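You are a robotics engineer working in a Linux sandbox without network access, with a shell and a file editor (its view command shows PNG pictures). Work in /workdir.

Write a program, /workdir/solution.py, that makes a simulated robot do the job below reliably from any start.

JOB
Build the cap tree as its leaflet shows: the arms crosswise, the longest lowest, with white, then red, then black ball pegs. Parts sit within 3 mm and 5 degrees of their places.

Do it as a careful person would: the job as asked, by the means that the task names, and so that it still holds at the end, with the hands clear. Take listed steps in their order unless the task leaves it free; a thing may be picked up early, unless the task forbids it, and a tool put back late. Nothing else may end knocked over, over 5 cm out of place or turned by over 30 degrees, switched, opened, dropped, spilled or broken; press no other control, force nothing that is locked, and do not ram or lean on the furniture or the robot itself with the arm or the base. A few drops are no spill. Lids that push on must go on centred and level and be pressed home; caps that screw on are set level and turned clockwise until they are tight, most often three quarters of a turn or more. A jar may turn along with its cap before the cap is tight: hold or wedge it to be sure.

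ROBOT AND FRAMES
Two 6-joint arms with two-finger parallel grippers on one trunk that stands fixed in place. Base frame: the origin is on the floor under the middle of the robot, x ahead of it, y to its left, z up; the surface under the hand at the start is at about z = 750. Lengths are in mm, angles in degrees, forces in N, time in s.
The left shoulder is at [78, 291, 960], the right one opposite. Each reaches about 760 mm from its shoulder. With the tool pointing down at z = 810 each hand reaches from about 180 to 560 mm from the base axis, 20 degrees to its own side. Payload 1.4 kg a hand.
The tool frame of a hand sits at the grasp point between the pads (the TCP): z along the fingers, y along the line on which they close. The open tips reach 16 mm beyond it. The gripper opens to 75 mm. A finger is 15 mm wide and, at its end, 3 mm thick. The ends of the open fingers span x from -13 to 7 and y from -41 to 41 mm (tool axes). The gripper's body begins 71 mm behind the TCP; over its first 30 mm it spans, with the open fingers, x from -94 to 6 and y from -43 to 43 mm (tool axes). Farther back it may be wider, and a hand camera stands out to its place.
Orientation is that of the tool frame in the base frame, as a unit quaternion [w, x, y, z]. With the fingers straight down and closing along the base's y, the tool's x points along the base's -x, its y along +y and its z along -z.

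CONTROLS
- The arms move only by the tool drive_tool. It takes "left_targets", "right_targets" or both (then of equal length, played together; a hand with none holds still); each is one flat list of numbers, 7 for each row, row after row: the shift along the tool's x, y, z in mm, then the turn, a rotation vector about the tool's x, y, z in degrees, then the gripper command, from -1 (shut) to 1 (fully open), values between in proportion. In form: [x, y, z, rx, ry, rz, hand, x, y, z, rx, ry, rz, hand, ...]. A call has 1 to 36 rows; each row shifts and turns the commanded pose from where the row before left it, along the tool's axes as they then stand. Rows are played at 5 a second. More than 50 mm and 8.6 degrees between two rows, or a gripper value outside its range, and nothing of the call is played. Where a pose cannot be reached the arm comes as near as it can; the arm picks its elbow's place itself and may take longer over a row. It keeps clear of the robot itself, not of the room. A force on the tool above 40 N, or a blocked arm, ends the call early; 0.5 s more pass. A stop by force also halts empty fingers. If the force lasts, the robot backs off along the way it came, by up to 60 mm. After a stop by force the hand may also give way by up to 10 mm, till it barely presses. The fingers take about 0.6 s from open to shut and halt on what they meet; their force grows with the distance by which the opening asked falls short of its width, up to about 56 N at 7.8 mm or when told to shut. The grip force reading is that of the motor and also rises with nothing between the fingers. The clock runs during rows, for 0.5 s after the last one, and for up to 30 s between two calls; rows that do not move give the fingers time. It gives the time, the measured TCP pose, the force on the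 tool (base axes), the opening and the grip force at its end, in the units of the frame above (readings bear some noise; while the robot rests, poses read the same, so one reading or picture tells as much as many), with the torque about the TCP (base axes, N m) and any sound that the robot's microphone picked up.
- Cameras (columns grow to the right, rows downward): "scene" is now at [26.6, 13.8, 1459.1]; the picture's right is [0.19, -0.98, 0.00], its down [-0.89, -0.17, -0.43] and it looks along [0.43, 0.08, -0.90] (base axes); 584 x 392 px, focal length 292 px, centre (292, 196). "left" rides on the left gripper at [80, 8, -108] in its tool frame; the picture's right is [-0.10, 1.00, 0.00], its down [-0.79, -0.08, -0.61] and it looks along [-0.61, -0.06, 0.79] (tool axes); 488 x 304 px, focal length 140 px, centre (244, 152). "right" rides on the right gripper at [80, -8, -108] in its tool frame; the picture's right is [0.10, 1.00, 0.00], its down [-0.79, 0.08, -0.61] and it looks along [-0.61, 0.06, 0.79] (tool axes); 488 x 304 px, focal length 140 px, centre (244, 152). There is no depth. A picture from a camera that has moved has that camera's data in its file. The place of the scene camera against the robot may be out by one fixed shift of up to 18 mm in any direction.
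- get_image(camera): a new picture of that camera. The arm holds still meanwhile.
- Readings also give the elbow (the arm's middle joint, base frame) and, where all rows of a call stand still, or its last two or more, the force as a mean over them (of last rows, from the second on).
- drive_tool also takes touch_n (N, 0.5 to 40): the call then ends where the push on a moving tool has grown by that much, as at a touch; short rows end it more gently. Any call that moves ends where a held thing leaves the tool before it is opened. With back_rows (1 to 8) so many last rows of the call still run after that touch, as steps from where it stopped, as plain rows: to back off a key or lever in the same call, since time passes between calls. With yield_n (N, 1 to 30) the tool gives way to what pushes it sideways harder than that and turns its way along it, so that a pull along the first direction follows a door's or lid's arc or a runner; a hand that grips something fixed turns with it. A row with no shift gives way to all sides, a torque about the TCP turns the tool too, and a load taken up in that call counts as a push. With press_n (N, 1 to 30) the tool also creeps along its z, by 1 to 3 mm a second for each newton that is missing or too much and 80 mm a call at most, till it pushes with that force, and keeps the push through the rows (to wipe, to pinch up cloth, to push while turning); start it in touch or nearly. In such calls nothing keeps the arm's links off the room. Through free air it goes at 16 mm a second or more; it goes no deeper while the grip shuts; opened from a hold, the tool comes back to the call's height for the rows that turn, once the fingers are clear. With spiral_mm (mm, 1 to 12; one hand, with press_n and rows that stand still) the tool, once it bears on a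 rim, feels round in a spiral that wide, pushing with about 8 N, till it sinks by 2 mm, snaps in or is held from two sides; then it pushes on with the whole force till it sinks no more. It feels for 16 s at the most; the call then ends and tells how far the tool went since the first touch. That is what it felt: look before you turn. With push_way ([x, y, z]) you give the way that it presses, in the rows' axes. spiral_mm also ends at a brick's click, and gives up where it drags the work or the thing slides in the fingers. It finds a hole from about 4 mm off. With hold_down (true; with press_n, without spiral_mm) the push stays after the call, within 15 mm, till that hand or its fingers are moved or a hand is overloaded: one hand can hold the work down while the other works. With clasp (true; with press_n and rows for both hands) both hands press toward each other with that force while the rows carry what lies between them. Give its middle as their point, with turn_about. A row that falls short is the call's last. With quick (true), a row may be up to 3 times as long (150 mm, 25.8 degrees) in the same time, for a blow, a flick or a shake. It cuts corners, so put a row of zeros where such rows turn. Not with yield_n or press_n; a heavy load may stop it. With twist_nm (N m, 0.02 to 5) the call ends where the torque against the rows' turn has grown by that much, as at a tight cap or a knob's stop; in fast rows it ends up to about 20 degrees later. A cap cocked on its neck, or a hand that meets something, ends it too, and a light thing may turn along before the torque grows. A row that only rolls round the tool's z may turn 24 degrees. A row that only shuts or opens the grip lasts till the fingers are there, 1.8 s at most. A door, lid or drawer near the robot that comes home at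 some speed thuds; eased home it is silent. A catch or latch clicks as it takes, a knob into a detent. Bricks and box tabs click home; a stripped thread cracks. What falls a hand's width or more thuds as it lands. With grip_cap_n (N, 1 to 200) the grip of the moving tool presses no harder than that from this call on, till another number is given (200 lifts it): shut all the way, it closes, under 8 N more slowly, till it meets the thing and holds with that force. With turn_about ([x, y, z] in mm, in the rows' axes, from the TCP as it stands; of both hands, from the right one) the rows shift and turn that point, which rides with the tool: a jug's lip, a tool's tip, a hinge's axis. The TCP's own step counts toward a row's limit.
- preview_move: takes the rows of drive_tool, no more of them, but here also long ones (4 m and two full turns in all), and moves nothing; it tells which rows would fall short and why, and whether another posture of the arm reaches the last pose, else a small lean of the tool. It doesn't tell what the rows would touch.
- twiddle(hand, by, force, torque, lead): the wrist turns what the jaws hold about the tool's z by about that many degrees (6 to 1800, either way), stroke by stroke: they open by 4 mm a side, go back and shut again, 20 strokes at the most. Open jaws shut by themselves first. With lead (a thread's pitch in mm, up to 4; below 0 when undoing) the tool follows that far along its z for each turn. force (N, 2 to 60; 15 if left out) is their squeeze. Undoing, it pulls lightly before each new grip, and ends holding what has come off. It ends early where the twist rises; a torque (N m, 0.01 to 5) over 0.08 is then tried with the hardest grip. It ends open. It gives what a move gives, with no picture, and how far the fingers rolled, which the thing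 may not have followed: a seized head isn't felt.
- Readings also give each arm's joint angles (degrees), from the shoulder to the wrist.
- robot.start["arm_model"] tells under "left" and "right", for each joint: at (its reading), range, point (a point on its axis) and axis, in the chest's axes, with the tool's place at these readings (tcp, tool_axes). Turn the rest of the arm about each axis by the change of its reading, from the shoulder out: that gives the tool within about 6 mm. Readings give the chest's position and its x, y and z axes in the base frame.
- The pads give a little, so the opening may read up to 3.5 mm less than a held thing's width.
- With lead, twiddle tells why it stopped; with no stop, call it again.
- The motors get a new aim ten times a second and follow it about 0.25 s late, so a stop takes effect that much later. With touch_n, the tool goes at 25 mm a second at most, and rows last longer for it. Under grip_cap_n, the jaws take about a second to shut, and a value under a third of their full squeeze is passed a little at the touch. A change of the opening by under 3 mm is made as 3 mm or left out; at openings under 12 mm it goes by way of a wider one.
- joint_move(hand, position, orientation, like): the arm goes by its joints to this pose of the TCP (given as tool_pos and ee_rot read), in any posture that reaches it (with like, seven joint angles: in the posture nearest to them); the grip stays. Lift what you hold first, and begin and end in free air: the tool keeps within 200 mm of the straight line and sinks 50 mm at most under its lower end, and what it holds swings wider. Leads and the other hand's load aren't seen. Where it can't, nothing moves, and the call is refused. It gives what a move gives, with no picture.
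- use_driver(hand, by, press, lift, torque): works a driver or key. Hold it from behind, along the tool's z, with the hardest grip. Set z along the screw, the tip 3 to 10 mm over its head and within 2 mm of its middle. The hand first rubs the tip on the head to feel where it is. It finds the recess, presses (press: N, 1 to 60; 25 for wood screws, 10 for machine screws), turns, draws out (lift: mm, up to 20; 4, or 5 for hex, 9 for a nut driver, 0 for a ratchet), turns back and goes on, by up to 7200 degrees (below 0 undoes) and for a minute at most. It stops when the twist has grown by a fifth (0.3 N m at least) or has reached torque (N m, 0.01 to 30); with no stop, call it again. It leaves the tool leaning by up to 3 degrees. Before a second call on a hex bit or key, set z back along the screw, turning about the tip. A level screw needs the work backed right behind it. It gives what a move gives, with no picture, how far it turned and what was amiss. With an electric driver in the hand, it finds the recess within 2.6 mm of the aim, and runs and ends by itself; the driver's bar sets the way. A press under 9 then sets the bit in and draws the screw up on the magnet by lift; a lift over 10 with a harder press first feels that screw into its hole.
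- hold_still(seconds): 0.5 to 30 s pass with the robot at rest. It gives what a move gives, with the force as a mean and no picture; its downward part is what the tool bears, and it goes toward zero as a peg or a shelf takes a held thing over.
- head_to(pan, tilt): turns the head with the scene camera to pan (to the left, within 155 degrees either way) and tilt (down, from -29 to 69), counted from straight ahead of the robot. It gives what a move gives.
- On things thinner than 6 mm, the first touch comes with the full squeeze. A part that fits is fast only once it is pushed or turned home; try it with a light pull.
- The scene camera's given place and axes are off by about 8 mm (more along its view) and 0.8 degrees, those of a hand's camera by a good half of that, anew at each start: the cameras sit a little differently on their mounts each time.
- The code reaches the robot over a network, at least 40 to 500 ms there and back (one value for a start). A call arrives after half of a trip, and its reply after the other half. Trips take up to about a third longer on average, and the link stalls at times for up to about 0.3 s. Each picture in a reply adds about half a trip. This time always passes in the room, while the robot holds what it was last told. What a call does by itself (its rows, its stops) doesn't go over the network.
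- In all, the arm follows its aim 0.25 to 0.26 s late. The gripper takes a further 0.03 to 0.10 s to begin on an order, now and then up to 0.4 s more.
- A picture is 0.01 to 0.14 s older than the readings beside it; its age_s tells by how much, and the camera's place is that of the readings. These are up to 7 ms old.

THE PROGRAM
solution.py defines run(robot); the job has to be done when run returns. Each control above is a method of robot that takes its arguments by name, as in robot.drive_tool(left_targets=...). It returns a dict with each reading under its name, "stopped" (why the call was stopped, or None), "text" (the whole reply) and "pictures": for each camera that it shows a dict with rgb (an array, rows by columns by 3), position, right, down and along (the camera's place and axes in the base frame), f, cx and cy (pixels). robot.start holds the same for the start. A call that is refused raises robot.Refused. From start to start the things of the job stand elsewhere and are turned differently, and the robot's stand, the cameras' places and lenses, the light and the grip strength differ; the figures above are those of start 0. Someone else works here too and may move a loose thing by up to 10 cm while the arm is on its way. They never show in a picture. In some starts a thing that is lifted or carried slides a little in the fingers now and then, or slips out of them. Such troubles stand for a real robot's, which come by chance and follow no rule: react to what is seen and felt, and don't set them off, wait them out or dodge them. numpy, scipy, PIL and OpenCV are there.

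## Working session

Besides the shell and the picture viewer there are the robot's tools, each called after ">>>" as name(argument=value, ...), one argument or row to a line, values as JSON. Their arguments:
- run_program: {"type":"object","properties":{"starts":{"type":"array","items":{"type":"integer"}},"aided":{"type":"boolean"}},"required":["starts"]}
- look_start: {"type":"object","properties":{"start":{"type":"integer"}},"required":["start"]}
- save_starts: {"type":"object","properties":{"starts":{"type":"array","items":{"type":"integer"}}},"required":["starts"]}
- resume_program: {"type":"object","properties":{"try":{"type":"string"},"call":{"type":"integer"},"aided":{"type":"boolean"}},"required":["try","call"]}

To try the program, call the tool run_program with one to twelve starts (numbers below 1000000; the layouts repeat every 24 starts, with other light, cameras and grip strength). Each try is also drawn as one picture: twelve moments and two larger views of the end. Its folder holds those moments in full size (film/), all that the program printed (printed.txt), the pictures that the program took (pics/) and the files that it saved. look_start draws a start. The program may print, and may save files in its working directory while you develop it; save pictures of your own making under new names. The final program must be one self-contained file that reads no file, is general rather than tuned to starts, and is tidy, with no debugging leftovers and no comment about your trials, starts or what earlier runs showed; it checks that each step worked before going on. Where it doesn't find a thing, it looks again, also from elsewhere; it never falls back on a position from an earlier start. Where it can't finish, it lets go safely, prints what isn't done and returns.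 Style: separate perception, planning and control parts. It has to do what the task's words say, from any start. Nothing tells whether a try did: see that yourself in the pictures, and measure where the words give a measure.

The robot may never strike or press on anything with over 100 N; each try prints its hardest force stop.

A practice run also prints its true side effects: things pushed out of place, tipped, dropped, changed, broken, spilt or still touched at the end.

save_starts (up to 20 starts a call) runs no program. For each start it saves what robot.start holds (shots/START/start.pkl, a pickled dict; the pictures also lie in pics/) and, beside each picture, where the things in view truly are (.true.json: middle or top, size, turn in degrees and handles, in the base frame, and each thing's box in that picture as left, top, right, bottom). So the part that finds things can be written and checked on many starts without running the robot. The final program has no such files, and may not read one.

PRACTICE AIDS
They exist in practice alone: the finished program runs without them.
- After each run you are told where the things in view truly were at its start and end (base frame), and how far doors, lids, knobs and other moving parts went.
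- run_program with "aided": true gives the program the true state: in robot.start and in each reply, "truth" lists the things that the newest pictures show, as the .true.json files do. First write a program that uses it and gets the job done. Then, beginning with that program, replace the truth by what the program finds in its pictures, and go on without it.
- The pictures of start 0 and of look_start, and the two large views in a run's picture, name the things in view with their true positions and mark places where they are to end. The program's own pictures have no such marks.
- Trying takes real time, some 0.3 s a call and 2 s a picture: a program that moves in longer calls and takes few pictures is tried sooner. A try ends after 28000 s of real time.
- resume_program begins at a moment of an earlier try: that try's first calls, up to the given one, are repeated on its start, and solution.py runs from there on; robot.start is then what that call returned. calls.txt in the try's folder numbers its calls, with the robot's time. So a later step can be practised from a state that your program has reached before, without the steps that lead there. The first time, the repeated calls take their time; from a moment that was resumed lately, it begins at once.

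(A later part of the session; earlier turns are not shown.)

```bash
cd /workdir && cat src/f_search.py src/g_room.py
```

```text
# =============================================================================
# Perception: finding things whose place is not known
# =============================================================================

TABLE_AREA = np.array([[100.0, -720], [860, 720]])
# For each kind: the radius of the blob that it makes, that blob's heights over the table, how far
# the part's middle may be from the blob (own axes), and the part's tilt when it lies.
BLOBS = {"foot": (75, (33,), (8, 8, 0), 0), "arm": (17, (15,), (110, 0, 0), 0),
         "block": (19, (17, 30, 45, 60), (0, 0, 22), 90), "top": (22, (24, 36, 50, 64), (0, 0, 16), 82),
         "peg": (18, (19, 30, 42, 54), (0, 0, 0), 73)}


def area_grid(cell):
    return np.stack(np.meshgrid(*(np.arange(*ends, cell) for ends in TABLE_AREA.T), indexing="ij"), -1)


def find_board(view):
    """The board's pose: the warm-coloured rectangle on the table, its rack told by the edges."""
    cell, grid = 5.0, area_grid(5.0)
    warmth = view.tones[..., 1] - view.tones[..., 2]
    vote = np.float32(np.where(warmth - np.median(warmth) > 0.22, 1, -1) * view.free)
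    vote = view.sample(view.project(at_level(grid, BOARD_Z))[0], vote)
    around = at_level(np.stack(np.mgrid[-80:81, -80:81], -1) * cell, 4)
    guesses = []
    for yaw in range(0, 180, 2):
        outside = SHAPES["board"].distance(around @ rot(yaw * Z))
        match = cv2.filter2D(vote, -1, np.float32(np.where(outside < 0, 1, -1.0 * (outside < 25))),
                             borderType=cv2.BORDER_CONSTANT)
        guesses.append((match.max(), yaw, *grid.reshape(-1, 2)[match.argmax()]))
    _, yaw, x, y = max(guesses)
    fits = []
    for T in (pose(rot((yaw + half) * Z), [x, y, TABLE_Z]) for half in (0, 180)):
        fit = fit_things([view], [(SHAPES["board"], T)], T[:3, 3], spread((8, 8, 10), (1, 1, 2)))
        fits.append((fit.score, fit.quality, fit.motion @ T))
    _, quality, T = max(fits, key=lambda f: f[0])
    return T if quality > 0.4 else None


def rest_spread(body):
    """How unsure the pose of a newly found body is, about its centre."""
    if body.kind == "arm":
        return spread(4, (4, 1, 1), body.T[:3, :3])
    if angle(body.axis, Z) > 25:
        return spread(3, 9)
    return spread(3, (1, 1, 15))


class Search:
    """Looks for parts in several views at once, wherever the known bodies do not explain the pixels."""

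    def __init__(self, views, known):
        self.views, self.known, self.rng = views, list(known), np.random.default_rng(0)
        parts = [body for body in known if body.kind != "board"]
        self.open = [np.float32(view.free * (view.depth_map(parts, 2) == 0)) for view in views]

    def candidates(self, name, near=None):
        """The likeliest places of such a part as bodies, each with a `merit` between 0 and 1."""
        model = Body(name, np.eye(4))
        self.maps = [np.dstack([view.shares[model.colour] * part, part]) for view, part in zip(self.views, self.open)]
        seeds = list(islice(self._seeds(model, near), 12)) if near is None else list(islice(self._seeds(model, near), 2)) * 3
        found, best = [], 0.0
        for seed in seeds:
            merit, T = self._grow(model, seed, 0.7 * best)
            found.append((merit, T))
            best = max(best, merit)
        return [self._polish(Body(name, T), merit) for merit, T in found if merit > max(0.25, 0.7 * best)]

    def _contrast(self, inner, outer, clear, radius):
        """Mean over the views of how much more the inner points show the colour than those around.

        `outer(view)` gives the points around, `clear(view, points)` which of them count.
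        """
        total, weight = 0.0, 0.3
        for view, colour in zip(self.views, self.maps):
            uv, depth = view.project(inner)
            inside = view.sample(uv, colour).mean(1) * (depth.min(1) > 20)[:, None]
            around = outer(view)
            counts = clear(view, around)[..., None]
            beside = (view.sample(view.project(around)[0], colour) * counts).sum(1)
            trust = inside[:, 1] * np.sqrt(np.minimum(radius * view.f / np.maximum(depth[:, 0], 20) / 8, 2))
            total += trust * (inside[:, 0] / (inside[:, 1] + 1e-3) - beside[:, 0] / (beside[:, 1] + 1e-3))
            weight += trust
        return total / weight

    def _seeds(self, model, near):
        """Places where the views agree on a blob of the part's colour, the clearest first."""
        radius, heights = BLOBS[model.kind][:2]
        xy = area_grid(10.0).reshape(-1, 2)
        if near is not None:
            xy = xy[norm(xy - near[:2], axis=1) < 45]
        centres = np.vstack([at_level(xy, TABLE_Z + height) for height in heights])

        def halo(view):
            spokes = np.cross((centres - view.eye)[:, None], ring(8) @ view.T[:3, :3].T)
            return centres[:, None] + 1.6 * radius * spokes / (norm(spokes, axis=2, keepdims=True) + 1e-6)

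        merit = self._contrast(centres[:, None] + 0.5 * radius * ring(5), halo,
                               lambda view, points: np.ones(points.shape[:2]), radius)
        while merit.max(initial=0) > 0.15:
            seed = centres[merit.argmax()]
            merit[norm(centres[:, :2] - seed[:2], axis=1) < 2.2 * radius] = 0
            yield seed

    def _rate(self, model, T):
        """How well the part at each of the poses covers a blob of its colour."""
        shape = model.shape
        some = np.linspace(0, len(shape.skin) - 1, 70).astype(int)
        shell = (shape.skin + 7 * shape.normals)[some]

        def off_the_outline(view, _):
            eyes = np.repeat(((view.eye - T[:, :3, 3])[:, None] @ T[:, :3, :3])[:, 0], len(shell), 0)
            far = 2 * np.tile(shell, (len(T), 1)) - eyes
            return ~shape.blocks(far, eyes, -2).reshape(len(T), -1)

        merit = self._contrast(place_points(T, (shape.skin - 1.5 * shape.normals)[some]),
                               lambda view: place_points(T, shell), off_the_outline, BLOBS[model.kind][0])
        corners = place_points(T, np.vstack(shape.hulls))
        lowest = corners[np.arange(len(T)), corners[..., 2].argmin(1)]
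        height = lowest[:, 2] - TABLE_Z
        afloat = np.min([height] + [body.distance(lowest) for body in self.known], 0)
        leaning = (T[:, 2, 2] < 0.98) & (np.abs(T[:, 2, 2] - np.cos(np.radians(BLOBS[model.kind][3]))) > 0.17)
        return merit - np.maximum(-2 - height, 0) / 40 - np.clip(afloat - 2, 0, 20) / 80 - 0.05 * leaning

    def _grow(self, model, seed, hopeless):
        """The best pose near a seed and its merit, by breeding guesses."""
        rng, n, middle = self.rng, 240, model.shape.centre
        _, _, core, lying = BLOBS[model.kind]
        rise = np.array([1, 1, len(self.views) > 1])
        R = (spin(2, rng.random(n) * 360) @ spin(1, rng.choice([0, 1, 1, 0.7], n) * lying)
             @ spin(2, rng.choice([0, 0, 30, 60], n)* (lying > 0)))
        centres = seed + (R @ (rng.uniform(-1, 1, (n, 3)) * core)[..., None])[..., 0] + rng.normal(size=(n, 3)) * 3 * rise
        if not lying:
            centres[:, 2] = BOARD_Z + middle[2]
        merit = self._rate(model, poses(R, centres - R @ middle))
        for scale in (1.0, 0.8, 0.6, 0.45, 0.3, 0.2):
            parents = np.argsort(-merit)[:10]
            if scale < 1 and merit.max() < hopeless * (1 - scale / 3):
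                break
            k = np.repeat(parents, 9)
            tilted = R[k, 2, 2] < 0.99
            turn = rng.normal(size=(len(k), 3)) * scale * 700 / model.shape.radius * np.c_[tilted, tilted, 1 + 0 * k] / 1.5
            half_turn = spin(2, 180.0 * (tilted & (rng.random(len(k)) < 0.1)))
            step = (R[k] @ (rng.normal(size=(len(k), 3)) * (4 + np.array(core) / 4) * scale)[..., None])[..., 0]
            R = np.vstack([R[parents], half_turn @ Rotation.from_rotvec(turn, degrees=True).as_matrix() @ R[k]])
            centres = np.vstack([centres[parents], centres[k] + step * rise])
            merit = np.r_[merit[parents], self._rate(model, poses(R, centres - R @ middle)[len(parents):])]
        return merit.max(), poses(R, centres - R @ middle)[merit.argmax()]

    def _polish(self, body, colour_merit):
        """Fit a candidate to the edges; one with a square section from several turns."""
        blockers, fits = [other.solid for other in self.known], []
        for turn in (0, 22, 45, 67) if body.kind in ("foot", "block", "top") else (0,):
            T = body.T @ pose(rot(turn * Z))
            fit = fit_things(self.views, [(body.shape, T)], body.centre, rest_spread(body), blockers)
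            fits.append((fit.score, fit.quality, fit.motion @ T))
        score, quality, T = max(fits, key=lambda f: f[0])
        body = Body(body.name, T)
        body.merit, body.score = (colour_merit + quality) / 2, score * colour_merit
        body.detail = (colour_merit, quality, score)  #DBG
        return body


def overlap(a, b):
    return b.kind != "board" and (b.distance(apply(a.T, a.shape.skin - 6 * a.shape.normals)) < 0).mean() > 0.08


def rank_parts(views, known, names, near=None):
    """Candidates for the named parts, no two in one place, the clearest first."""
    search, kept = Search(views, known), []
    candidates = [body for name in sorted(set(names)) for body in search.candidates(name, near)]
    for body in sorted(candidates, key=lambda b: -b.score):
        if not any(overlap(body, other) for other in kept + search.known):
            kept.append(body)
    kept.sort(key=lambda b: -b.merit)
    note("   cands", *["%s(%d,%d,%d t%d) %.2f %.2f %d;" % (c.name, *c.centre, angle(c.axis, Z), *c.detail) for c in kept])  #DBG
    return kept


def find_parts(views, known, names, least=0.4):
    """Bodies for as many of the named parts as the views show."""
    names, found = list(names), []
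    while names:
        candidates, before = rank_parts(views, known + found, names), len(found)
        for body in candidates:
            if body.merit > max(least, candidates[0].merit - 0.15) and body.name in names:
                names.remove(body.name)
                found.append(body)
        if len(found) == before:
            break
    return found


class Clutter:
    """What else stands on the table: all that no view shows to be empty, grown from the table upward."""

    CELL, LAYERS = 8.0, 36

    def __init__(self):
        grid = area_grid(self.CELL)
        heights = TABLE_Z + self.CELL * (np.arange(self.LAYERS) + 0.5)
        self.cells = np.float32(np.stack([at_level(grid, z) for z in heights], 2))
        self.empty, self.seen = np.zeros((2,) + self.cells.shape[:3], bool)
        self.field, self.heaps = np.full(self.empty.shape, 200.0), []

    def carve(self, views, bodies):
        board = next(body for body in bodies if body.kind == "board")
        for view in views:
            on_board = view.depth_map([board], 5) > 0
            bare = cv2.medianBlur(np.uint8(view.shares["table"] + on_board * (view.shares["board"] + 0.2) > 0.5), 5)
            known = view.depth_map([body for body in bodies if body is not board], 5)
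            bare = cv2.erode(bare | (known > 0), np.ones((3, 3), np.uint8))
            uv, depth = view.project(self.cells)
            inside = (depth > 40) & (uv > 0).all(-1) & (uv < view.free.shape[::-1]).all(-1)
            column, row = uv[inside].astype(int).T
            shown = (view.free[row, column] > 0) & ((known[row, column] == 0) | (depth[inside] < known[row, column]))
            self.seen[inside] |= shown
            self.empty[inside] |= shown & (bare[row, column] > 0)
        solid = self.seen & ~self.empty
        solid[..., 0] &= self.cells[:, :, 0, 0] > apply(board.T, board.shape.hulls[0])[:, 0].min()
        solid[..., 0] = cv2.morphologyEx(np.uint8(solid[..., 0]), cv2.MORPH_OPEN, np.ones((2, 2), np.uint8))
        for k in range(1, self.LAYERS):
            solid[..., k] &= solid[..., k - 1] | np.pad(solid[:-1, :, k - 1], ((1, 0), (0, 0)))
        if solid.any():
            depth, distance = distance_transform_edt(solid), distance_transform_edt(~solid)
            self.field = self.CELL * np.where(solid, 0.5 - depth, distance - 0.5)
        self.heaps = list(self._heaps(solid.sum(2) * self.CELL))

    def _heaps(self, heights):
        """The nearest and the farthest corner of each broad, low heap."""
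        covered = cv2.morphologyEx(np.uint8(heights > 20), cv2.MORPH_OPEN, np.ones((6, 6), np.uint8))
        count, labels = cv2.connectedComponents(covered)
        for k in range(1, count):
            xy = self.cells[labels == k, 0, :2]
            if np.ptp(xy, axis=0).min() > 140 and np.median(heights[labels == k]) < 200:
                yield xy.min(0) - self.CELL / 2, xy.max(0) + self.CELL / 2

    def distance(self, points):
        index = (points - self.cells[0, 0, 0]) / self.CELL
        inside = np.clip(index, 0, np.array(self.field.shape) - 1)
        return map_coordinates(self.field, np.moveaxis(inside, -1, 0), order=1) + self.CELL * norm(index - inside, axis=-1)


# =============================================================================
# Planning: free room and paths through it
# =============================================================================

JOINT_REACH = np.array([8.0, 8, 7, 4, 3.5, 3])
FAR = 60.0
# A clear box shows only by its contents: how far it stands out from them, its height, and its corners' radius.
BOX_MARGIN, BOX_HEIGHT, BOX_ROUND = np.array([84.0, 56.0]), 114.0, 25.0
PARKED = {hand: inverse(hand, pose(tool_axes(-20 * side, 20), [250, 440 * side, 1000])) for hand, side in SIDE.items()}


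def other(hand):
    return "right" if hand == "left" else "left"


class Space:
    """Distances to the nearest obstacle, on a grid over the table."""

    CELL, CORNER = 7.0, np.array([-20.0, -700, TABLE_Z])

    def __init__(self):
        self.cells = np.moveaxis(np.indices((124, 201, 66), np.float32), 0, -1) * self.CELL + np.float32(self.CORNER)
        self.fixed = self.trunk = np.float32(TRUNK.distance(self.cells) - 4)
        self.patches, self.boxes, self.shunned = {}, [], []

    def aversion(self, hand, T):
        """A cost for tool poses (..., 4, 4) near those at which this hand has had trouble."""
        cost = np.zeros(T.shape[:-2])
        for S in (S for name, S in self.shunned if name == hand):
            apart = norm(T[..., :3, 3] - S[:3, 3], axis=-1) / 70, norm(T[..., :3, :3] - S[:3, :3], axis=(-2, -1)) / 0.7
            cost += 3 * np.exp(-apart[0] ** 2 - apart[1] ** 2)
        return cost

    def set_clutter(self, clutter):
        """Clutter is mapped generously, so some way into it still counts as a near miss."""
        distance = clutter.distance(self.cells) + 3
        self.fixed = np.minimum(self.trunk, np.float32(np.maximum(distance, distance / 3 + 4)))
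        self.boxes = [Shape([box(*(high - low + 2 * (BOX_MARGIN - BOX_ROUND)), TABLE_Z - 50,
                                 TABLE_Z + BOX_HEIGHT - BOX_ROUND, *(low + high) / 2)]) for low, high in clutter.heaps]

    def field(self, bodies):
        field = self.fixed.copy()
        if len(self.patches) > 60:
            self.patches.clear()
        for body in bodies:
            key = body.name, body.T.round(1).tobytes()
            if key not in self.patches:
                corners = (apply(body.T, np.vstack(body.shape.hulls)) - self.CORNER) / self.CELL
                region = tuple(slice(max(int(a) - 12, 0), max(int(b) + 14, 0)) for a, b in zip(corners.min(0), corners.max(0)))
                self.patches[key] = region, np.float32(body.distance(self.cells[region]) - 1)
            region, distance = self.patches[key]
            field[region] = np.minimum(field[region], distance)
        return field


class Room:
    """The room as one hand finds it: among these bodies, with an opening and perhaps a load.

    The other arm is taken to be at the joint angles `beside`, or else parked.
    """

    def __init__(self, belief, space, bodies, hand, opening, load=None, beside=None):
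        self.belief, self.hand, self.load, self.boxes = belief, hand, load, space.boxes
        self.board = next(body for body in bodies if body.kind == "board")
        self.field = space.field([body for body in bodies if body is not self.board])
        spheres = gripper_spheres(opening)
        self.points, self.radii = spheres[:, :3], spheres[:, 3] + np.clip(-spheres[:, 2] / 14, 0, 6)
        self.neighbour, self.bulk = self._bulk(*belief.arm(other(hand), PARKED[other(hand)] if beside is None else beside))

    @staticmethod
    def _bulk(T, places, axes):
        """A few large spheres that hold a whole arm."""
        centres, radii = link_spheres(places, axes)
        hand = np.array([[-44, 0, -110], [-25, 0, -35], [70, 0, -118]]) @ np.swapaxes(T[..., :3, :3], -1, -2)
        return np.concatenate([centres, hand + T[..., None, :3, 3]], -2), np.r_[radii, 70, 62, 40] + 4

    def distance(self, points):
        """How far points are from all but the table and the board."""
        index = np.moveaxis((points - Space.CORNER) / Space.CELL, -1, 0)
        return map_coordinates(self.field, index, order=1, mode="nearest")

    def around(self, points):
        """Like `distance`, with the clear boxes."""
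        return np.min([self.distance(points)] + [core.distance(points) - BOX_ROUND for core in self.boxes], 0)

    def gaps(self, points, radii):
        """Room around spheres. The flat ground may come closer, and overlaps count several times.

        Those with the rim of a clear box count less, since its place is only a guess.
        """
        solid, ground = self.distance(points) - radii, points[..., 2] - TABLE_Z - radii
        low = ground < 50
        ground[low] = np.minimum(ground[low], self.board.distance(points[low]) - np.broadcast_to(radii, low.shape)[low])
        gap = np.minimum(np.minimum(solid, 3 * solid), np.minimum(ground + 6, 4 * ground))
        for core in self.boxes:
            doubtful = core.distance(points) - BOX_ROUND - radii
            gap = np.minimum(gap, np.interp(doubtful, (-45, -25, 0, 12, 500), (-60, -9, 1, 12, 500)))
        return gap

    def clearance(self, q):
        """The least room (mm) around arm, gripper and load, for each row of joint angles."""
        T, places, axes = self.belief.arm(self.hand, q)
        centres, radii = link_spheres(places, axes)
        bulk, sizes = self._bulk(T, places, axes)
        parts = [self.gaps(place_points(T, self.points), self.radii), self.gaps(centres[:, :7], radii[:7] + 4),
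                 (norm(bulk[:, :, None] - self.neighbour, axis=-1) - self.bulk).min(2) - sizes]
        if self.load:
            shape, held = self.load
            links = (centres - T[:, None, :3, 3]) @ T[:, :3, :3]
            skin = place_points(T @ held, shape.skin[::2])
            parts += [shape.distance(apply(inv(held), links)) - radii + 15, self.gaps(skin, 3),
                      (norm(skin[:, ::4, None] - self.neighbour, axis=-1) - self.bulk).min(2)]
        return np.where(joint_margin(q) > 1, np.min([part.min(1) for part in parts], 0), -FAR)

    def hidden(self, point, tools):
        """Which of the tool poses (n, 4, 4) put something between the hand's camera and the point."""
        eyes = place_points(tools, CAMERA_PLACE[None])
        beam = point + np.linspace(0.25, 0.9, 12)[:, None] * (eyes - point)
        return self.distance(beam).min(1) < 4

    def route(self, start, goal):
        """Joint angles along a free way between two postures, or None."""
        ways = (self._route(start, goal, want, seed) for seed, want in enumerate((22, 16, 11)))
        return next((way for way in ways if way is not None), None)

    def _route(self, start, goal, want, seed):
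        ends = np.array([start, goal])
        at_ends = np.minimum(self.clearance(ends) - 2, want)

        def need(q):
            away = norm((q[:, None] - ends) * JOINT_REACH, axis=-1)
            return np.minimum((at_ends + np.maximum(away - 10, 0) * want / 220).min(1), want)

        def stretch(a, b):
            return np.linspace(a, b, int(norm((b - a) * JOINT_REACH) / 14) + 2)

        def is_free(a, b):
            q = stretch(a, b)
            return all((self.clearance(part) >= need(part)).all() for part in (q[::5], q))

        if is_free(start, goal):
            return stretch(start, goal)
        nodes = self._waypoints(ends, np.random.default_rng(seed))
        nodes = np.vstack([ends, nodes[self.clearance(nodes) >= need(nodes)]])
        cost, free = norm((nodes[:, None] - nodes) * JOINT_REACH, axis=-1) ** 1.2 + 30, set()
        for _ in range(700):
            before = dijkstra(cost, indices=0, return_predecessors=True)[1]
            if before[1] < 0:
                break
            way = [1]
            while way[-1]:
                way.append(before[way[-1]])
            for a, b in zip(way, way[1:]):
                if (a, b) not in free and not is_free(nodes[a], nodes[b]):
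                    cost[a, b] = cost[b, a] = 0
                    break
                free.add((a, b))
            else:
                return np.vstack([stretch(nodes[b], nodes[a]) for a, b in zip(way, way[1:])][::-1])
        return None

    def _waypoints(self, ends, rng):
        """Postures up and back from both ends, and scattered between them."""
        backed = []
        for T in self.belief.arm(self.hand, ends)[0]:
            inward = unit((SHOULDER[self.hand] - T[:3, 3]) * [1, 1, 0])
            backed += [shifted(T, up * Z + back * way) for up in (0, 50, 110, 190) for back in (0, 60, 140)
                       for way in (-T[:3, 2], inward)]
        backed = np.unique(np.vstack([ends, self.belief.joints_for(self.hand, np.array(backed))]), axis=0)
        backed = backed[joint_margin(backed) > 2]
        a, b = backed[rng.integers(len(backed), size=(2, 160))]
        mixed = a + rng.random((160, 1)) * (b - a) + rng.normal(size=(160, 6)) * 14 + [0, -10, 0, 0, 0, 0]
        return np.vstack([backed, mixed])

    def vantage(self, point, distance, slope, start, avoid=()):
        """Postures from which the hand's camera looks down at the point by about `slope`, best first.

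        Views from the directions of the `avoid` places are shunned.
        """
        R = np.array([tool_axes(heading, tilt) @ rot(lean * X) for heading in range(0, 360, 15)
                      for tilt in (-25, -10, 5, 20, 35, 50, 65) for lean in (-25, 0, 25)])
        sight = R @ unit(np.array([-0.25, 0, 1]))
        eyes = point - distance * sight
        q = self.belief.joints_for(self.hand, poses(R, eyes - R @ CAMERA_PLACE))
        good = np.flatnonzero((joint_margin(q) > 6) & (sight[:, 2] < -0.3))
        q, sight = q[good], sight[good]
        if not len(q):
            return q
        beam = point - np.arange(50, distance, 15.0)[:, None] * sight[:, None]
        cost = norm((q - start) * JOINT_REACH, axis=1) / 400 + 2 * (self.gaps(beam, 8).min(1) < 0)
        cost += ((np.degrees(np.arcsin(-sight[:, 2])) - slope) / 20) ** 2
        for eye in avoid:
            cost += 3 * np.maximum(sight @ unit(point - eye) - 0.6, 0) ** 2 / 0.16
        q = q[np.argsort(cost)[:120]]
        return q[self.clearance(q) > 20]
```

```bash
cd /workdir && cat src/h_plans.py src/j_arms.py
```

```text
# =============================================================================
# Planning: the tree, and how each part gets to its place
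# =============================================================================

LEVELS = [("long arm", "white peg", "block"), ("medium arm", "red peg", "block"), ("short arm", "black peg", "top")]
PART_NAMES = ["foot"] + [name for arm, peg, cap in LEVELS for name in (arm, cap, peg, peg)]
# For each kind: its width in the grip, the turns about its axis that leave it the same, how deep
# it goes into its seat, and the tool's tilt against it that shows the hand's camera both.
WIDTH = {"arm": TIMBER, "block": TIMBER, "top": 47.4, "peg": 37.4}
SYMMETRY = {"arm": 2, "block": 4, "top": 4, "peg": 24}
DEPTH = {"arm": TENON_LENGTH, "block": TENON_LENGTH - ARM_THICK, "top": TENON_LENGTH - ARM_THICK, "peg": PIN_LENGTH}
BEST_TILT = {"arm": 20, "block": 33, "top": 33, "peg": 28}
JAW_ROOM, STANDOFF, LIFT, HOVER = 18.0, 55.0, 25.0, 14.0
DETOUR_COST, HOPELESS = 3.0, 40.0


def turns(count):
    return poses(spin(2, np.arange(count) * 360 / count), 0)


def aloft(T):
    return T[2, 3] > BOARD_Z + 75


def lift_from(T):
    """How far a part at this pose must rise to be free."""
    return TENON_LENGTH + 8 if aloft(T) else LIFT


def retreat(R):
    """The direction in which the open hand comes and goes, for tool orientations (..., 3, 3)."""
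    way = Z - 2 * R[..., 2]
    return way / norm(way, axis=-1, keepdims=True)


class Grips:
    """Tool poses in a part's frame. `hold` is the cost of each as a hold, `seat` its cost for seating the part."""

    def __init__(self, kind, G, hold, opening, standoff=STANDOFF):
        self.poses, self.hold, self.opening, self.standoff = G, hold, opening, standoff
        askew = np.degrees(np.arccos(np.clip(G[:, 2, :3] @ tool_axes(0, BEST_TILT[kind])[2], -1, 1)))
        crooked = (kind == "block") & (np.abs(G[:, :2, 1]).max(1) < np.cos(np.radians(7)))
        self.seat = (askew / 25) ** 2 + HOPELESS * crooked

    @classmethod
    def sift(cls, name, grips, opening, standoff=STANDOFF):
        """Those of the (pose, cost) grips in which only the pads touch the part."""
        body = Body(name, np.eye(4))
        G, hold = np.array([grip for grip, _ in grips]), np.array([cost for _, cost in grips])
        spheres = gripper_spheres(opening - JAW_ROOM)
        room = body.shape.distance(place_points(G, spheres[:, :3])) - spheres[:, 3]
        fits = (room.min(1) > -1) & (room[:, spheres[:, 2] < -60].min(1) > 6)
        return cls(body.kind, G[fits], hold[fits], opening, standoff)


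def present_grip(body, grips):
    """The grip in which a body is held, once it was taken with one of these."""
    return Grips(body.kind, inv(body.local)[None], np.zeros(1), grips.opening, grips.standoff)


def arm_grip(tilt, x, height):
    """Across an arm, `x` from its middle, with the fingertips at that height over its underside."""
    R = tool_axes(0, tilt)
    tip = min((R @ [edge, 0, FINGER[0, 0]])[2] for edge in (FINGER_BACK, FINGER[0, 2]))
    return pose(R, [x, 0, height - tip])


def plain_grips(name):
    """Grips with the jaws square to a part's faces, or across its ball."""
    kind, grips = name.split()[-1], []
    if kind == "arm":
        for tilt, x, height in product(range(-20, 51, 5), (0, -25, 25, -50, 50), (2.5, 5)):
            grips.append((arm_grip(tilt, x, height), (x / 30) ** 2 + (height - 2.5) / 2))
    else:
        heights = {"block": (50, 38), "top": (52,), "peg": (42,)}[kind]
        leans = {"block": (0,), "top": (0, -20, 20), "peg": (0, -15, 15, -30, 30)}[kind]
        for heading, tilt, lean, z, back in product(range(0, 90, 15 if kind == "top" else 90), range(-60, 111, 10),
                                                    leans, heights, (0, 5)):
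            R = tool_axes(heading, tilt) @ rot(lean * X)
            grips.append((pose(R, z * Z + R @ [1.5, 0, -back]), back / 10 + (heights[0] - z) / 40 + (lean / 40) ** 2))
    return Grips.sift(name, grips, WIDTH[kind] + JAW_ROOM)


def rough_block_grips():
    """Grips a little askew, for fetching a block that no plain grip reaches."""
    grips = []
    for roll, lean, tilt, z, back in product((0, -10, 10, -20, 20), (0, -12, 12, -24, 24), range(-130, 131, 10),
                                             (26, 40, 56), (2, 8)):
        if abs(roll) + abs(lean) < 35 and abs(tilt) >= 50:
            R = rot(roll * Z) @ rot(lean * X) @ tool_axes(0, tilt)
            grips.append((pose(R, z * Z + R @ [1.5, 0, -back]), (roll / 16) ** 2 + (lean / 18) ** 2 + back / 16))
    return Grips.sift("block", grips, TIMBER + JAW_ROOM + 12)


def rough_arm_grips(name):
    """Grips far from the middle, for fetching an arm whose middle is out of reach."""
    offsets = [end * x for end in (1, -1) for x in np.arange(ARM_LENGTH[name] / 2 - 16, 50, -18)]
    grips = [(arm_grip(tilt, x, 2.5), (x / 80) ** 2) for tilt, x in product(range(-40, 51, 5), offsets)]
    return Grips.sift(name, grips, TIMBER + JAW_ROOM, 0.5 * STANDOFF)


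GRIPS = {name: plain_grips(name) for name in PART_NAMES[1:]}
ROUGH_GRIPS = {"block": rough_block_grips(), **{name: rough_arm_grips(name) for name in ARM_LENGTH}}


class Place:
    """Where a part can be set: at pose `local` on a support, `depth` mm deep, or on the ground.

    A place of the tree has the foot as its support, and may be borne by the part at another place.
    """

    def __init__(self, name, support, local, depth=0.0, bearer=None):
        self.name, self.support, self.local, self.depth = name, support, local, depth
        self.bearer, self.part = bearer, None

    @property
    def T(self):
        return self.support.T @ self.local

    @property
    def base(self):
        """The body that takes the part."""
        return self.bearer.part if self.bearer else self.support

    @property
    def seat(self):
        """The place as its bearer truly stands, turned toward the plan's heading as far as the play allows."""
        if not self.bearer:
            return self.T
        off = self.bearer.offset(self.bearer.part, self.bearer.T)
        return twist(off, self.bearer.T[:3, 3]) @ self.T @ pose(rot(-np.clip(off[5], -1.5, 1.5) * Z))

    def offset(self, body, T):
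        """The twist from this place's pose T to the body, for the nearest of the body's equal poses."""
        gaps = [gap_between(turned, body.T, T[:3, 3]) for turned in T @ turns(SYMMETRY[body.kind])]
        gap = min(gaps, key=lambda g: norm(g[3:]))
        if body.kind == "peg":
            gap[3:] = rotvec(turn_onto(T[:3, 2], body.axis))
        return gap


def tree_places(foot, heading):
    """The tree's places in the leaflet's order."""
    places, post = [], None

    def add(name, local, bearer):
        places.append(Place(name, foot, local, DEPTH[name.split()[-1]], bearer))
        return places[-1]

    for level, (arm, peg, cap) in enumerate(LEVELS):
        T = pose(rot((heading + 90 * level) * Z), (90 + 86 * level) * Z)
        crossbar = add(arm, T, post)
        post = add(cap, T @ pose(p=ARM_THICK * Z), post)
        for end in (1, -1):
            add(peg, T @ pose(p=[end * (ARM_LENGTH[arm] / 2 - HOLE_INSET), 0, ARM_THICK - PIN_LENGTH]), crossbar)
    return places


class Move:
    """One hand takes the body at `grip`, one of `grips`, and sets it at `place`, turned by `turn` (own frame)."""

    def __init__(self, cost, body=None, hand=None, grip=None, grips=None, place=None, turn=None):
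        self.cost, self.body, self.hand, self.grip, self.grips = cost, body, hand, grip, grips
        self.place, self.turn = place, turn


class Planner:
    """Chooses hands and grips for one body, among the other bodies as they stand."""

    def __init__(self, belief, space, bodies, body, grips=None):
        self.belief, self.space, self.body, self.others = belief, space, body, [b for b in bodies if b is not body]
        self.grips, self.turns = grips or GRIPS[body.name], turns(SYMMETRY[body.kind])
        self.rooms = {hand: Room(belief, space, self.others, hand, self.grips.opening) for hand in SIDE}
        rough = not grips and ROUGH_GRIPS.get(body.name)
        self.rough = rough and Planner(belief, space, bodies, body, rough)

    def access(self, hand, T, rise, wanted):
        """Cost (grip, turn) of having the hand on the body at pose T, for the `wanted` grips.

        It counts the joints' margin and the room around the hand (there, backed off, and risen),
        whether the hand's camera has the body in sight, and earlier trouble in such a posture.
        """
        cost = np.full((len(self.grips.poses), len(self.turns)), np.inf)
        at = (T @ self.turns)[None] @ self.grips.poses[wanted, None]
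        stations = np.repeat(at[:, :, None], 3, 2)
        stations[:, :, 1, :3, 3] += self.grips.standoff * retreat(at[..., :3, :3]) * (0.6 if aloft(T) else 1)
        stations[:, :, 2, 2, 3] += rise
        q = self.belief.joints_for(hand, stations)
        margin = joint_margin(q).min(-1)
        some = np.where(margin > (1.2 if self.body.parent in SIDE else 3), (np.maximum(22 - margin, 0) / 12) ** 2, np.inf)
        reached = np.isfinite(some)
        if reached.any():
            room = self.rooms[hand]
            clear = room.clearance(q[reached].reshape(-1, 6)).reshape(-1, 3)
            some[reached] += (np.maximum(9 - clear.min(1), 0) / 4) ** 2 + np.clip(25 - clear[:, 1], 0, 25) / 30
            some[reached] += self.space.aversion(hand, at[reached])
            middle = apply(T, self.body.shape.centre)
            some[reached] += 1.5 * sum(room.hidden(middle, stations[reached][:, k]) for k in (0, 1))
        cost[wanted] = some
        return cost

    def take(self, hand, T=None, wanted=slice(None)):
        if T is None and self.body.parent in SIDE:
            return np.where((np.arange(len(self.turns)) == 0) & (hand == self.body.parent), 0, np.inf)[None]
        T = self.body.T if T is None else T
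        return self.access(hand, T, lift_from(T), wanted)

    def least_take(self):
        """The cost of the easiest way to take the body, with a rough grip if need be."""
        cost = min((self.take(hand).min(1) + self.grips.hold).min() for hand in SIDE)
        return min(cost, 1 + self.rough.least_take()) if self.rough and cost > 3 else cost

    def put(self, hand, place, wanted=slice(None)):
        """Like `take`, for setting the body down; with the grips' own costs."""
        own = self.grips.hold + self.grips.seat * (place.depth > 0)
        skin = apply(place.T, self.body.shape.skin)
        loose = [b for b in self.others if b.parent is None and b.kind not in ("board", "foot")]
        if any(norm(b.centre - place.T[:3, 3]) < 250 and b.distance(skin).min() < 3 for b in loose):
            own = own + HOPELESS
        return self.access(hand, place.T, place.depth + HOVER, wanted) + own[:, None]

    def _join(self, hand, take, put, place):
        """The cheapest move for these costs at both ends."""
        total = take.min(1) + put.min(1)
        j = total.argmin()
        first, last = self.turns[take[j].argmin()], self.turns[put[j].argmin()]
        return Move(total[j], self.body, hand, first @ self.grips.poses[j], self.grips, place, last @ inv(first))

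    def direct(self, place):
        """The cheapest way to bring the body to the place in one grip."""
        takes = {hand: self.take(hand) for hand in SIDE}
        return cheapest(self._join(hand, take, self.put(hand, place, take.min(1) < HOPELESS), place) for hand, take in takes.items())

    def stops(self):
        """Free places where the body can wait: holes of the rack, then spots on the board and the table."""
        body, room, rng = self.body, self.rooms["left"], np.random.default_rng(0)
        board, lying = room.board, BLOBS[body.kind][3]
        if body.kind == "peg":
            holes = [Place(body.name, board, pose(p=[x, y, 10]), PIN_LENGTH) for x, y in RACK_HOLES]
            yield from (hole for hole in holes if room.distance(apply(hole.T, [body.shape.centre]))[0] > 32)
        for _ in range(4000):
            R = rot(rng.integers(24) * 15 * Z) @ rot(lying * (body.kind == "peg" or rng.random() < 0.4) * Y)
            shadow = (body.shape.skin - body.shape.centre) @ R.T + [rng.uniform(-140, 120), rng.uniform(-480, 400), 0]
            inside = board.shape.distance(at_level(shadow[:, :2], 4.0))
            on_rack = (board.shape.distance(at_level(shadow[:, :2], 22.0)) < 13).any()
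            if not on_rack and (inside.max() < -3 or inside.min() > 10) and shadow[:, 0].min() > -165:
                middle = (shadow - body.shape.skin @ R.T)[0, :2]
                height = 8 * (inside.max() < 0) - (np.vstack(body.shape.hulls) @ R.T)[:, 2].min()
                place = Place(body.name, board, pose(R, [*middle, height]))
                if room.around(apply(place.T, body.shape.skin)).min() > (24 if inside.max() < 0 else 50):
                    yield place

    def detour(self, place, limit, later, leeway=5.0):
        """The best move to a stop from which the body can reach the place, there as planner `later` finds it.

        Only grips within `leeway` of the least cost are tried, and the more stops the larger it is.
        """
        best = Move(limit)
        takes, puts = {hand: self.take(hand) for hand in SIDE}, {hand: later.put(hand, place) for hand in SIDE}
        least = min(take.min() for take in takes.values()), min(put.min() for put in puts.values())
        for stop in islice(self.stops(), int(leeway * (8 if self.body.kind == "peg" else 32))):
            spare = min(best.cost - DETOUR_COST - sum(least), leeway)
            if spare < 0.7:
                break
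            second = min((later.take(hand, stop.T, put.min(1) < least[1] + spare).min(1) + put.min(1)).min()
                         for hand, put in puts.items())
            if second < least[1] + spare:
                first = cheapest(self._join(hand, take, self.put(hand, stop, take.min(1) < least[0] + spare), stop)
                                 for hand, take in takes.items())
                first.cost += DETOUR_COST + second + 0.5 * (stop.depth == 0)
                best = cheapest([best, first])
        return best

    def fetch(self, place, limit, later=None):
        """Like `detour`. If that does badly: with rough grips, more widely, or to a stop that will do for now."""
        best = Move(limit)
        for leeway, then, extra in ((5, later or self, 0), (5, self, DETOUR_COST + 1), (15, later or self, 0)):
            for planner in filter(None, (self, self.rough)):
                if best.cost > DETOUR_COST + (1 if planner is self and leeway == 5 else 6) + extra:
                    move = planner.detour(place, best.cost - extra, then, leeway)
                    move.cost += extra
                    best = cheapest([best, move]) if move.body else best
        return best

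    def set_down(self):
        """The easiest move of a held body to any free spot on the ground."""
        return cheapest(self.direct(stop) for stop in islice(self.stops(), 150) if not stop.depth)

    def bring(self, place):
        """The next move toward the place: all the way, or to a stop if that gives a better grip."""
        direct = self.direct(place)
        return cheapest([direct, self.fetch(place, direct.cost - 1)])


def cheapest(moves):
    return min([move for move in moves if move.body and move.cost < HOPELESS], key=lambda move: move.cost, default=Move(HOPELESS))


class Rehearsal:
    """The rest of the build thought through: which part goes where, and which must be fetched early."""

    def __init__(self, belief, space, places):
        self.belief, self.space, self.places = belief, space, [place for place in places if not place.part]
        self.parts, self.early, self.costs = {}, [], {}
        for name in sorted({place.name for place in self.places}, key=lambda name: (name != "block", name)):
            self._assign(name)
        for place in self.places:
            if self.costs[place] > DETOUR_COST + 3 and self.early:
                self.costs[place] = min(self.costs[place], self._rate(self.parts[place], place)[0])
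        self.cost = sum(self.costs.values())

    def planner(self, body, place):
        """A planner for the body among the things as they will stand when the place's turn has come."""
        done = self.places[:self.places.index(place)]
        later = {p.name for p in self.places if p not in done and p is not place}
        gone = [self.parts.get(p) for p in done] + self.early
        bodies = [b for b in self.belief.bodies if b not in gone and (b.parent or b.name in later or b.kind in ("board", "foot"))]
        ghosts = [Body(p.name, p.T) for p in done]
        for ghost in ghosts:
            ghost.parent = place.support
        return Planner(self.belief, self.space, bodies + ghosts, body)

    def _rate(self, body, place):
        """The cost of bringing the body to the place in its turn, and whether to fetch it early for that."""
        then = self.planner(body, place)
        takes, puts = [then.take(hand) for hand in SIDE], [then.put(hand, place) for hand in SIDE]
        by_stop = DETOUR_COST + 1 + np.min(puts)
        cost = min(HOPELESS, *((take.min(1) + put.min(1)).min() for take, put in zip(takes, puts)))
        if cost > by_stop:
            cost = min(cost, by_stop + then.least_take())
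        if cost > by_stop + 1.5:
            now = Planner(self.belief, self.space, [b for b in self.belief.bodies if b not in self.early], body)
            early = by_stop + 1 + now.least_take()
            if early < cost:
                return early, True
        return cost, False

    def _assign(self, name):
        places = [place for place in self.places if place.name == name]
        parts = [body for body in self.belief.of_kind(name) if body.parent is None]
        rated = {(body, place): self._rate(body, place) for body in parts for place in places}
        pairs = min((list(zip(order, places)) for order in permutations(parts)), key=lambda pairs: sum(rated[p][0] for p in pairs))
        for body, place in pairs:
            self.parts[place], self.costs[place] = body, rated[body, place][0]
            self.early += [body] * rated[body, place][1]

# =============================================================================
# Control: the arms
# =============================================================================

# The soft joints trail their command by more than this (mm, degrees) only where the arm has met something.
BUMP_LAG = np.array([9.0, 3.0])


class Trouble(Exception):
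    """A step did not go as planned."""


class Misplaced(Trouble):
    """A thing is not where it was believed to be."""


class Shifted(Trouble):
    """A thing has been found a little way from where the plan had it."""


class Arm:
    """Moves one hand. Poses given to it are where the tool is truly to be."""

    def __init__(self, robot, belief, hand):
        self.robot, self.belief, self.hand = robot, belief, hand
        self.aim, self.grip = tool_reading(robot.start, hand), 1.0

    @property
    def tool(self):
        return self.belief.frame(self.hand)

    @property
    def reading(self):
        return forward(self.hand, self.belief.joints[self.hand])[0]

    @property
    def opening(self):
        return self.belief.opening[self.hand]

    @property
    def strain(self):
        """How far the tool trails its command; above 1 it has met something."""
        lag = gap_between(self.reading, self.aim, self.reading[:3, 3])
        return (norm(lag.reshape(2, 3), axis=1) / BUMP_LAG).max()

    def play(self, aims, **options):
        """Send the commanded pose through the aims, a row each. Returns whether it was stopped."""
        for first in range(0, len(aims), 36):
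            rows = []
            for aim in aims[first:first + 36]:
                step, self.aim = inv(self.aim) @ aim, aim
                rows += [*step[:3, 3], *rotvec(step[:3, :3]), self.grip]
            reply = self.robot.drive_tool(**{f"{self.hand}_targets": [float(x) for x in rows]}, **options)
            self.belief.read(reply)
            stopped = reply["stopped"] or any("out of reach" in key for key in reply)
            self.reply = reply  #DBG
            note("play", self.hand, len(rows) // 7, options, "lag", gap_between(self.reading, self.aim, self.reading[:3, 3]), "F", np.array(reply[self.hand + "_ft_force"]), "gap", self.opening, stopped)  #DBG
            if stopped:
                self.aim = self.reading
                return True
        return False

    def follow(self, path, pace):
        """Go along a path of joint angles, at most `pace` mm a row. After a bump, go back some way."""
        if self._trace(path, pace) or self.strain > 1:
            reached = norm((path - self.belief.joints[self.hand]) * JOINT_REACH, axis=1).argmin()
            self._trace(np.vstack([inverse(self.hand, self.aim), path[reached::-1][:6]]), 20.0)
            self.aim = self.reading
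            raise Trouble(f"the {self.hand} arm met something on its way")

    def _trace(self, path, pace):
        tools = forward(self.hand, path)[0]
        steps = [max(norm(b[:3, 3] - a[:3, 3]) / pace, norm(rotvec(a[:3, :3].T @ b[:3, :3])) / (pace / 5.5))
                 for a, b in zip(tools, tools[1:])]
        along = np.r_[0, np.cumsum(steps)]
        t = np.linspace(0, 1, int(1.25 * along[-1]) + 3)[1:]
        marks = along[-1] * (t - 0.25 * np.sin(2 * np.pi * t) / (2 * np.pi))
        q = np.stack([np.interp(marks, along, path[:, k]) for k in range(6)], -1)
        return self.play(forward(self.hand, q)[0])

    def _shift_aim(self, step, pace):
        n = int(max(norm(step[:3]) / pace, norm(step[3:]) / (pace / 4))) + 1
        return self.play([twist(step * k / n, self.aim[:3, 3]) @ self.aim for k in range(1, n + 1)])

    def push(self, T, pace):
        """Go straight to a pose nearby, by the difference to where the tool is now; it may touch something."""
        q = self.belief.joints_for(self.hand, T)
        if joint_margin(q) < 0.5:
            raise Trouble(f"the {self.hand} hand does not reach that far")
        return self._shift_aim(gap_between(self.reading, forward(self.hand, q)[0], self.reading[:3, 3]), pace)

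    def slide(self, T, pace=10.0):
        """Like `push`, through free room. After a bump, go back."""
        before, strain = self.reading, self.strain
        if self.push(T, pace) or self.strain > max(1, strain):
            self._shift_aim(gap_between(self.aim, before, self.aim[:3, 3]), pace)
            self.aim = self.reading
            raise Trouble(f"the {self.hand} hand met something")

    def settle(self, T, within=0.5, tries=3):
        """Go to a pose nearby and correct for the joints' friction."""
        for _ in range(tries):
            self.slide(T)
            off = gap_between(self.tool, T, T[:3, 3])
            if max(norm(off[:3]), norm(off[3:])) < within or self.strain > 0.7:
                break

    def ease_off(self):
        """Take back the command that presses the tool down."""
        self._shift_aim(np.r_[0, 0, max(self.reading[2, 3] - self.aim[2, 3] - 1, 0), 0, 0, 0], 10.0)

    def set_opening(self, opening):
        self.grip = float(np.clip(2 * opening / FULL_OPENING - 1, -1, 1))
        self.play([self.aim] * 3)
```

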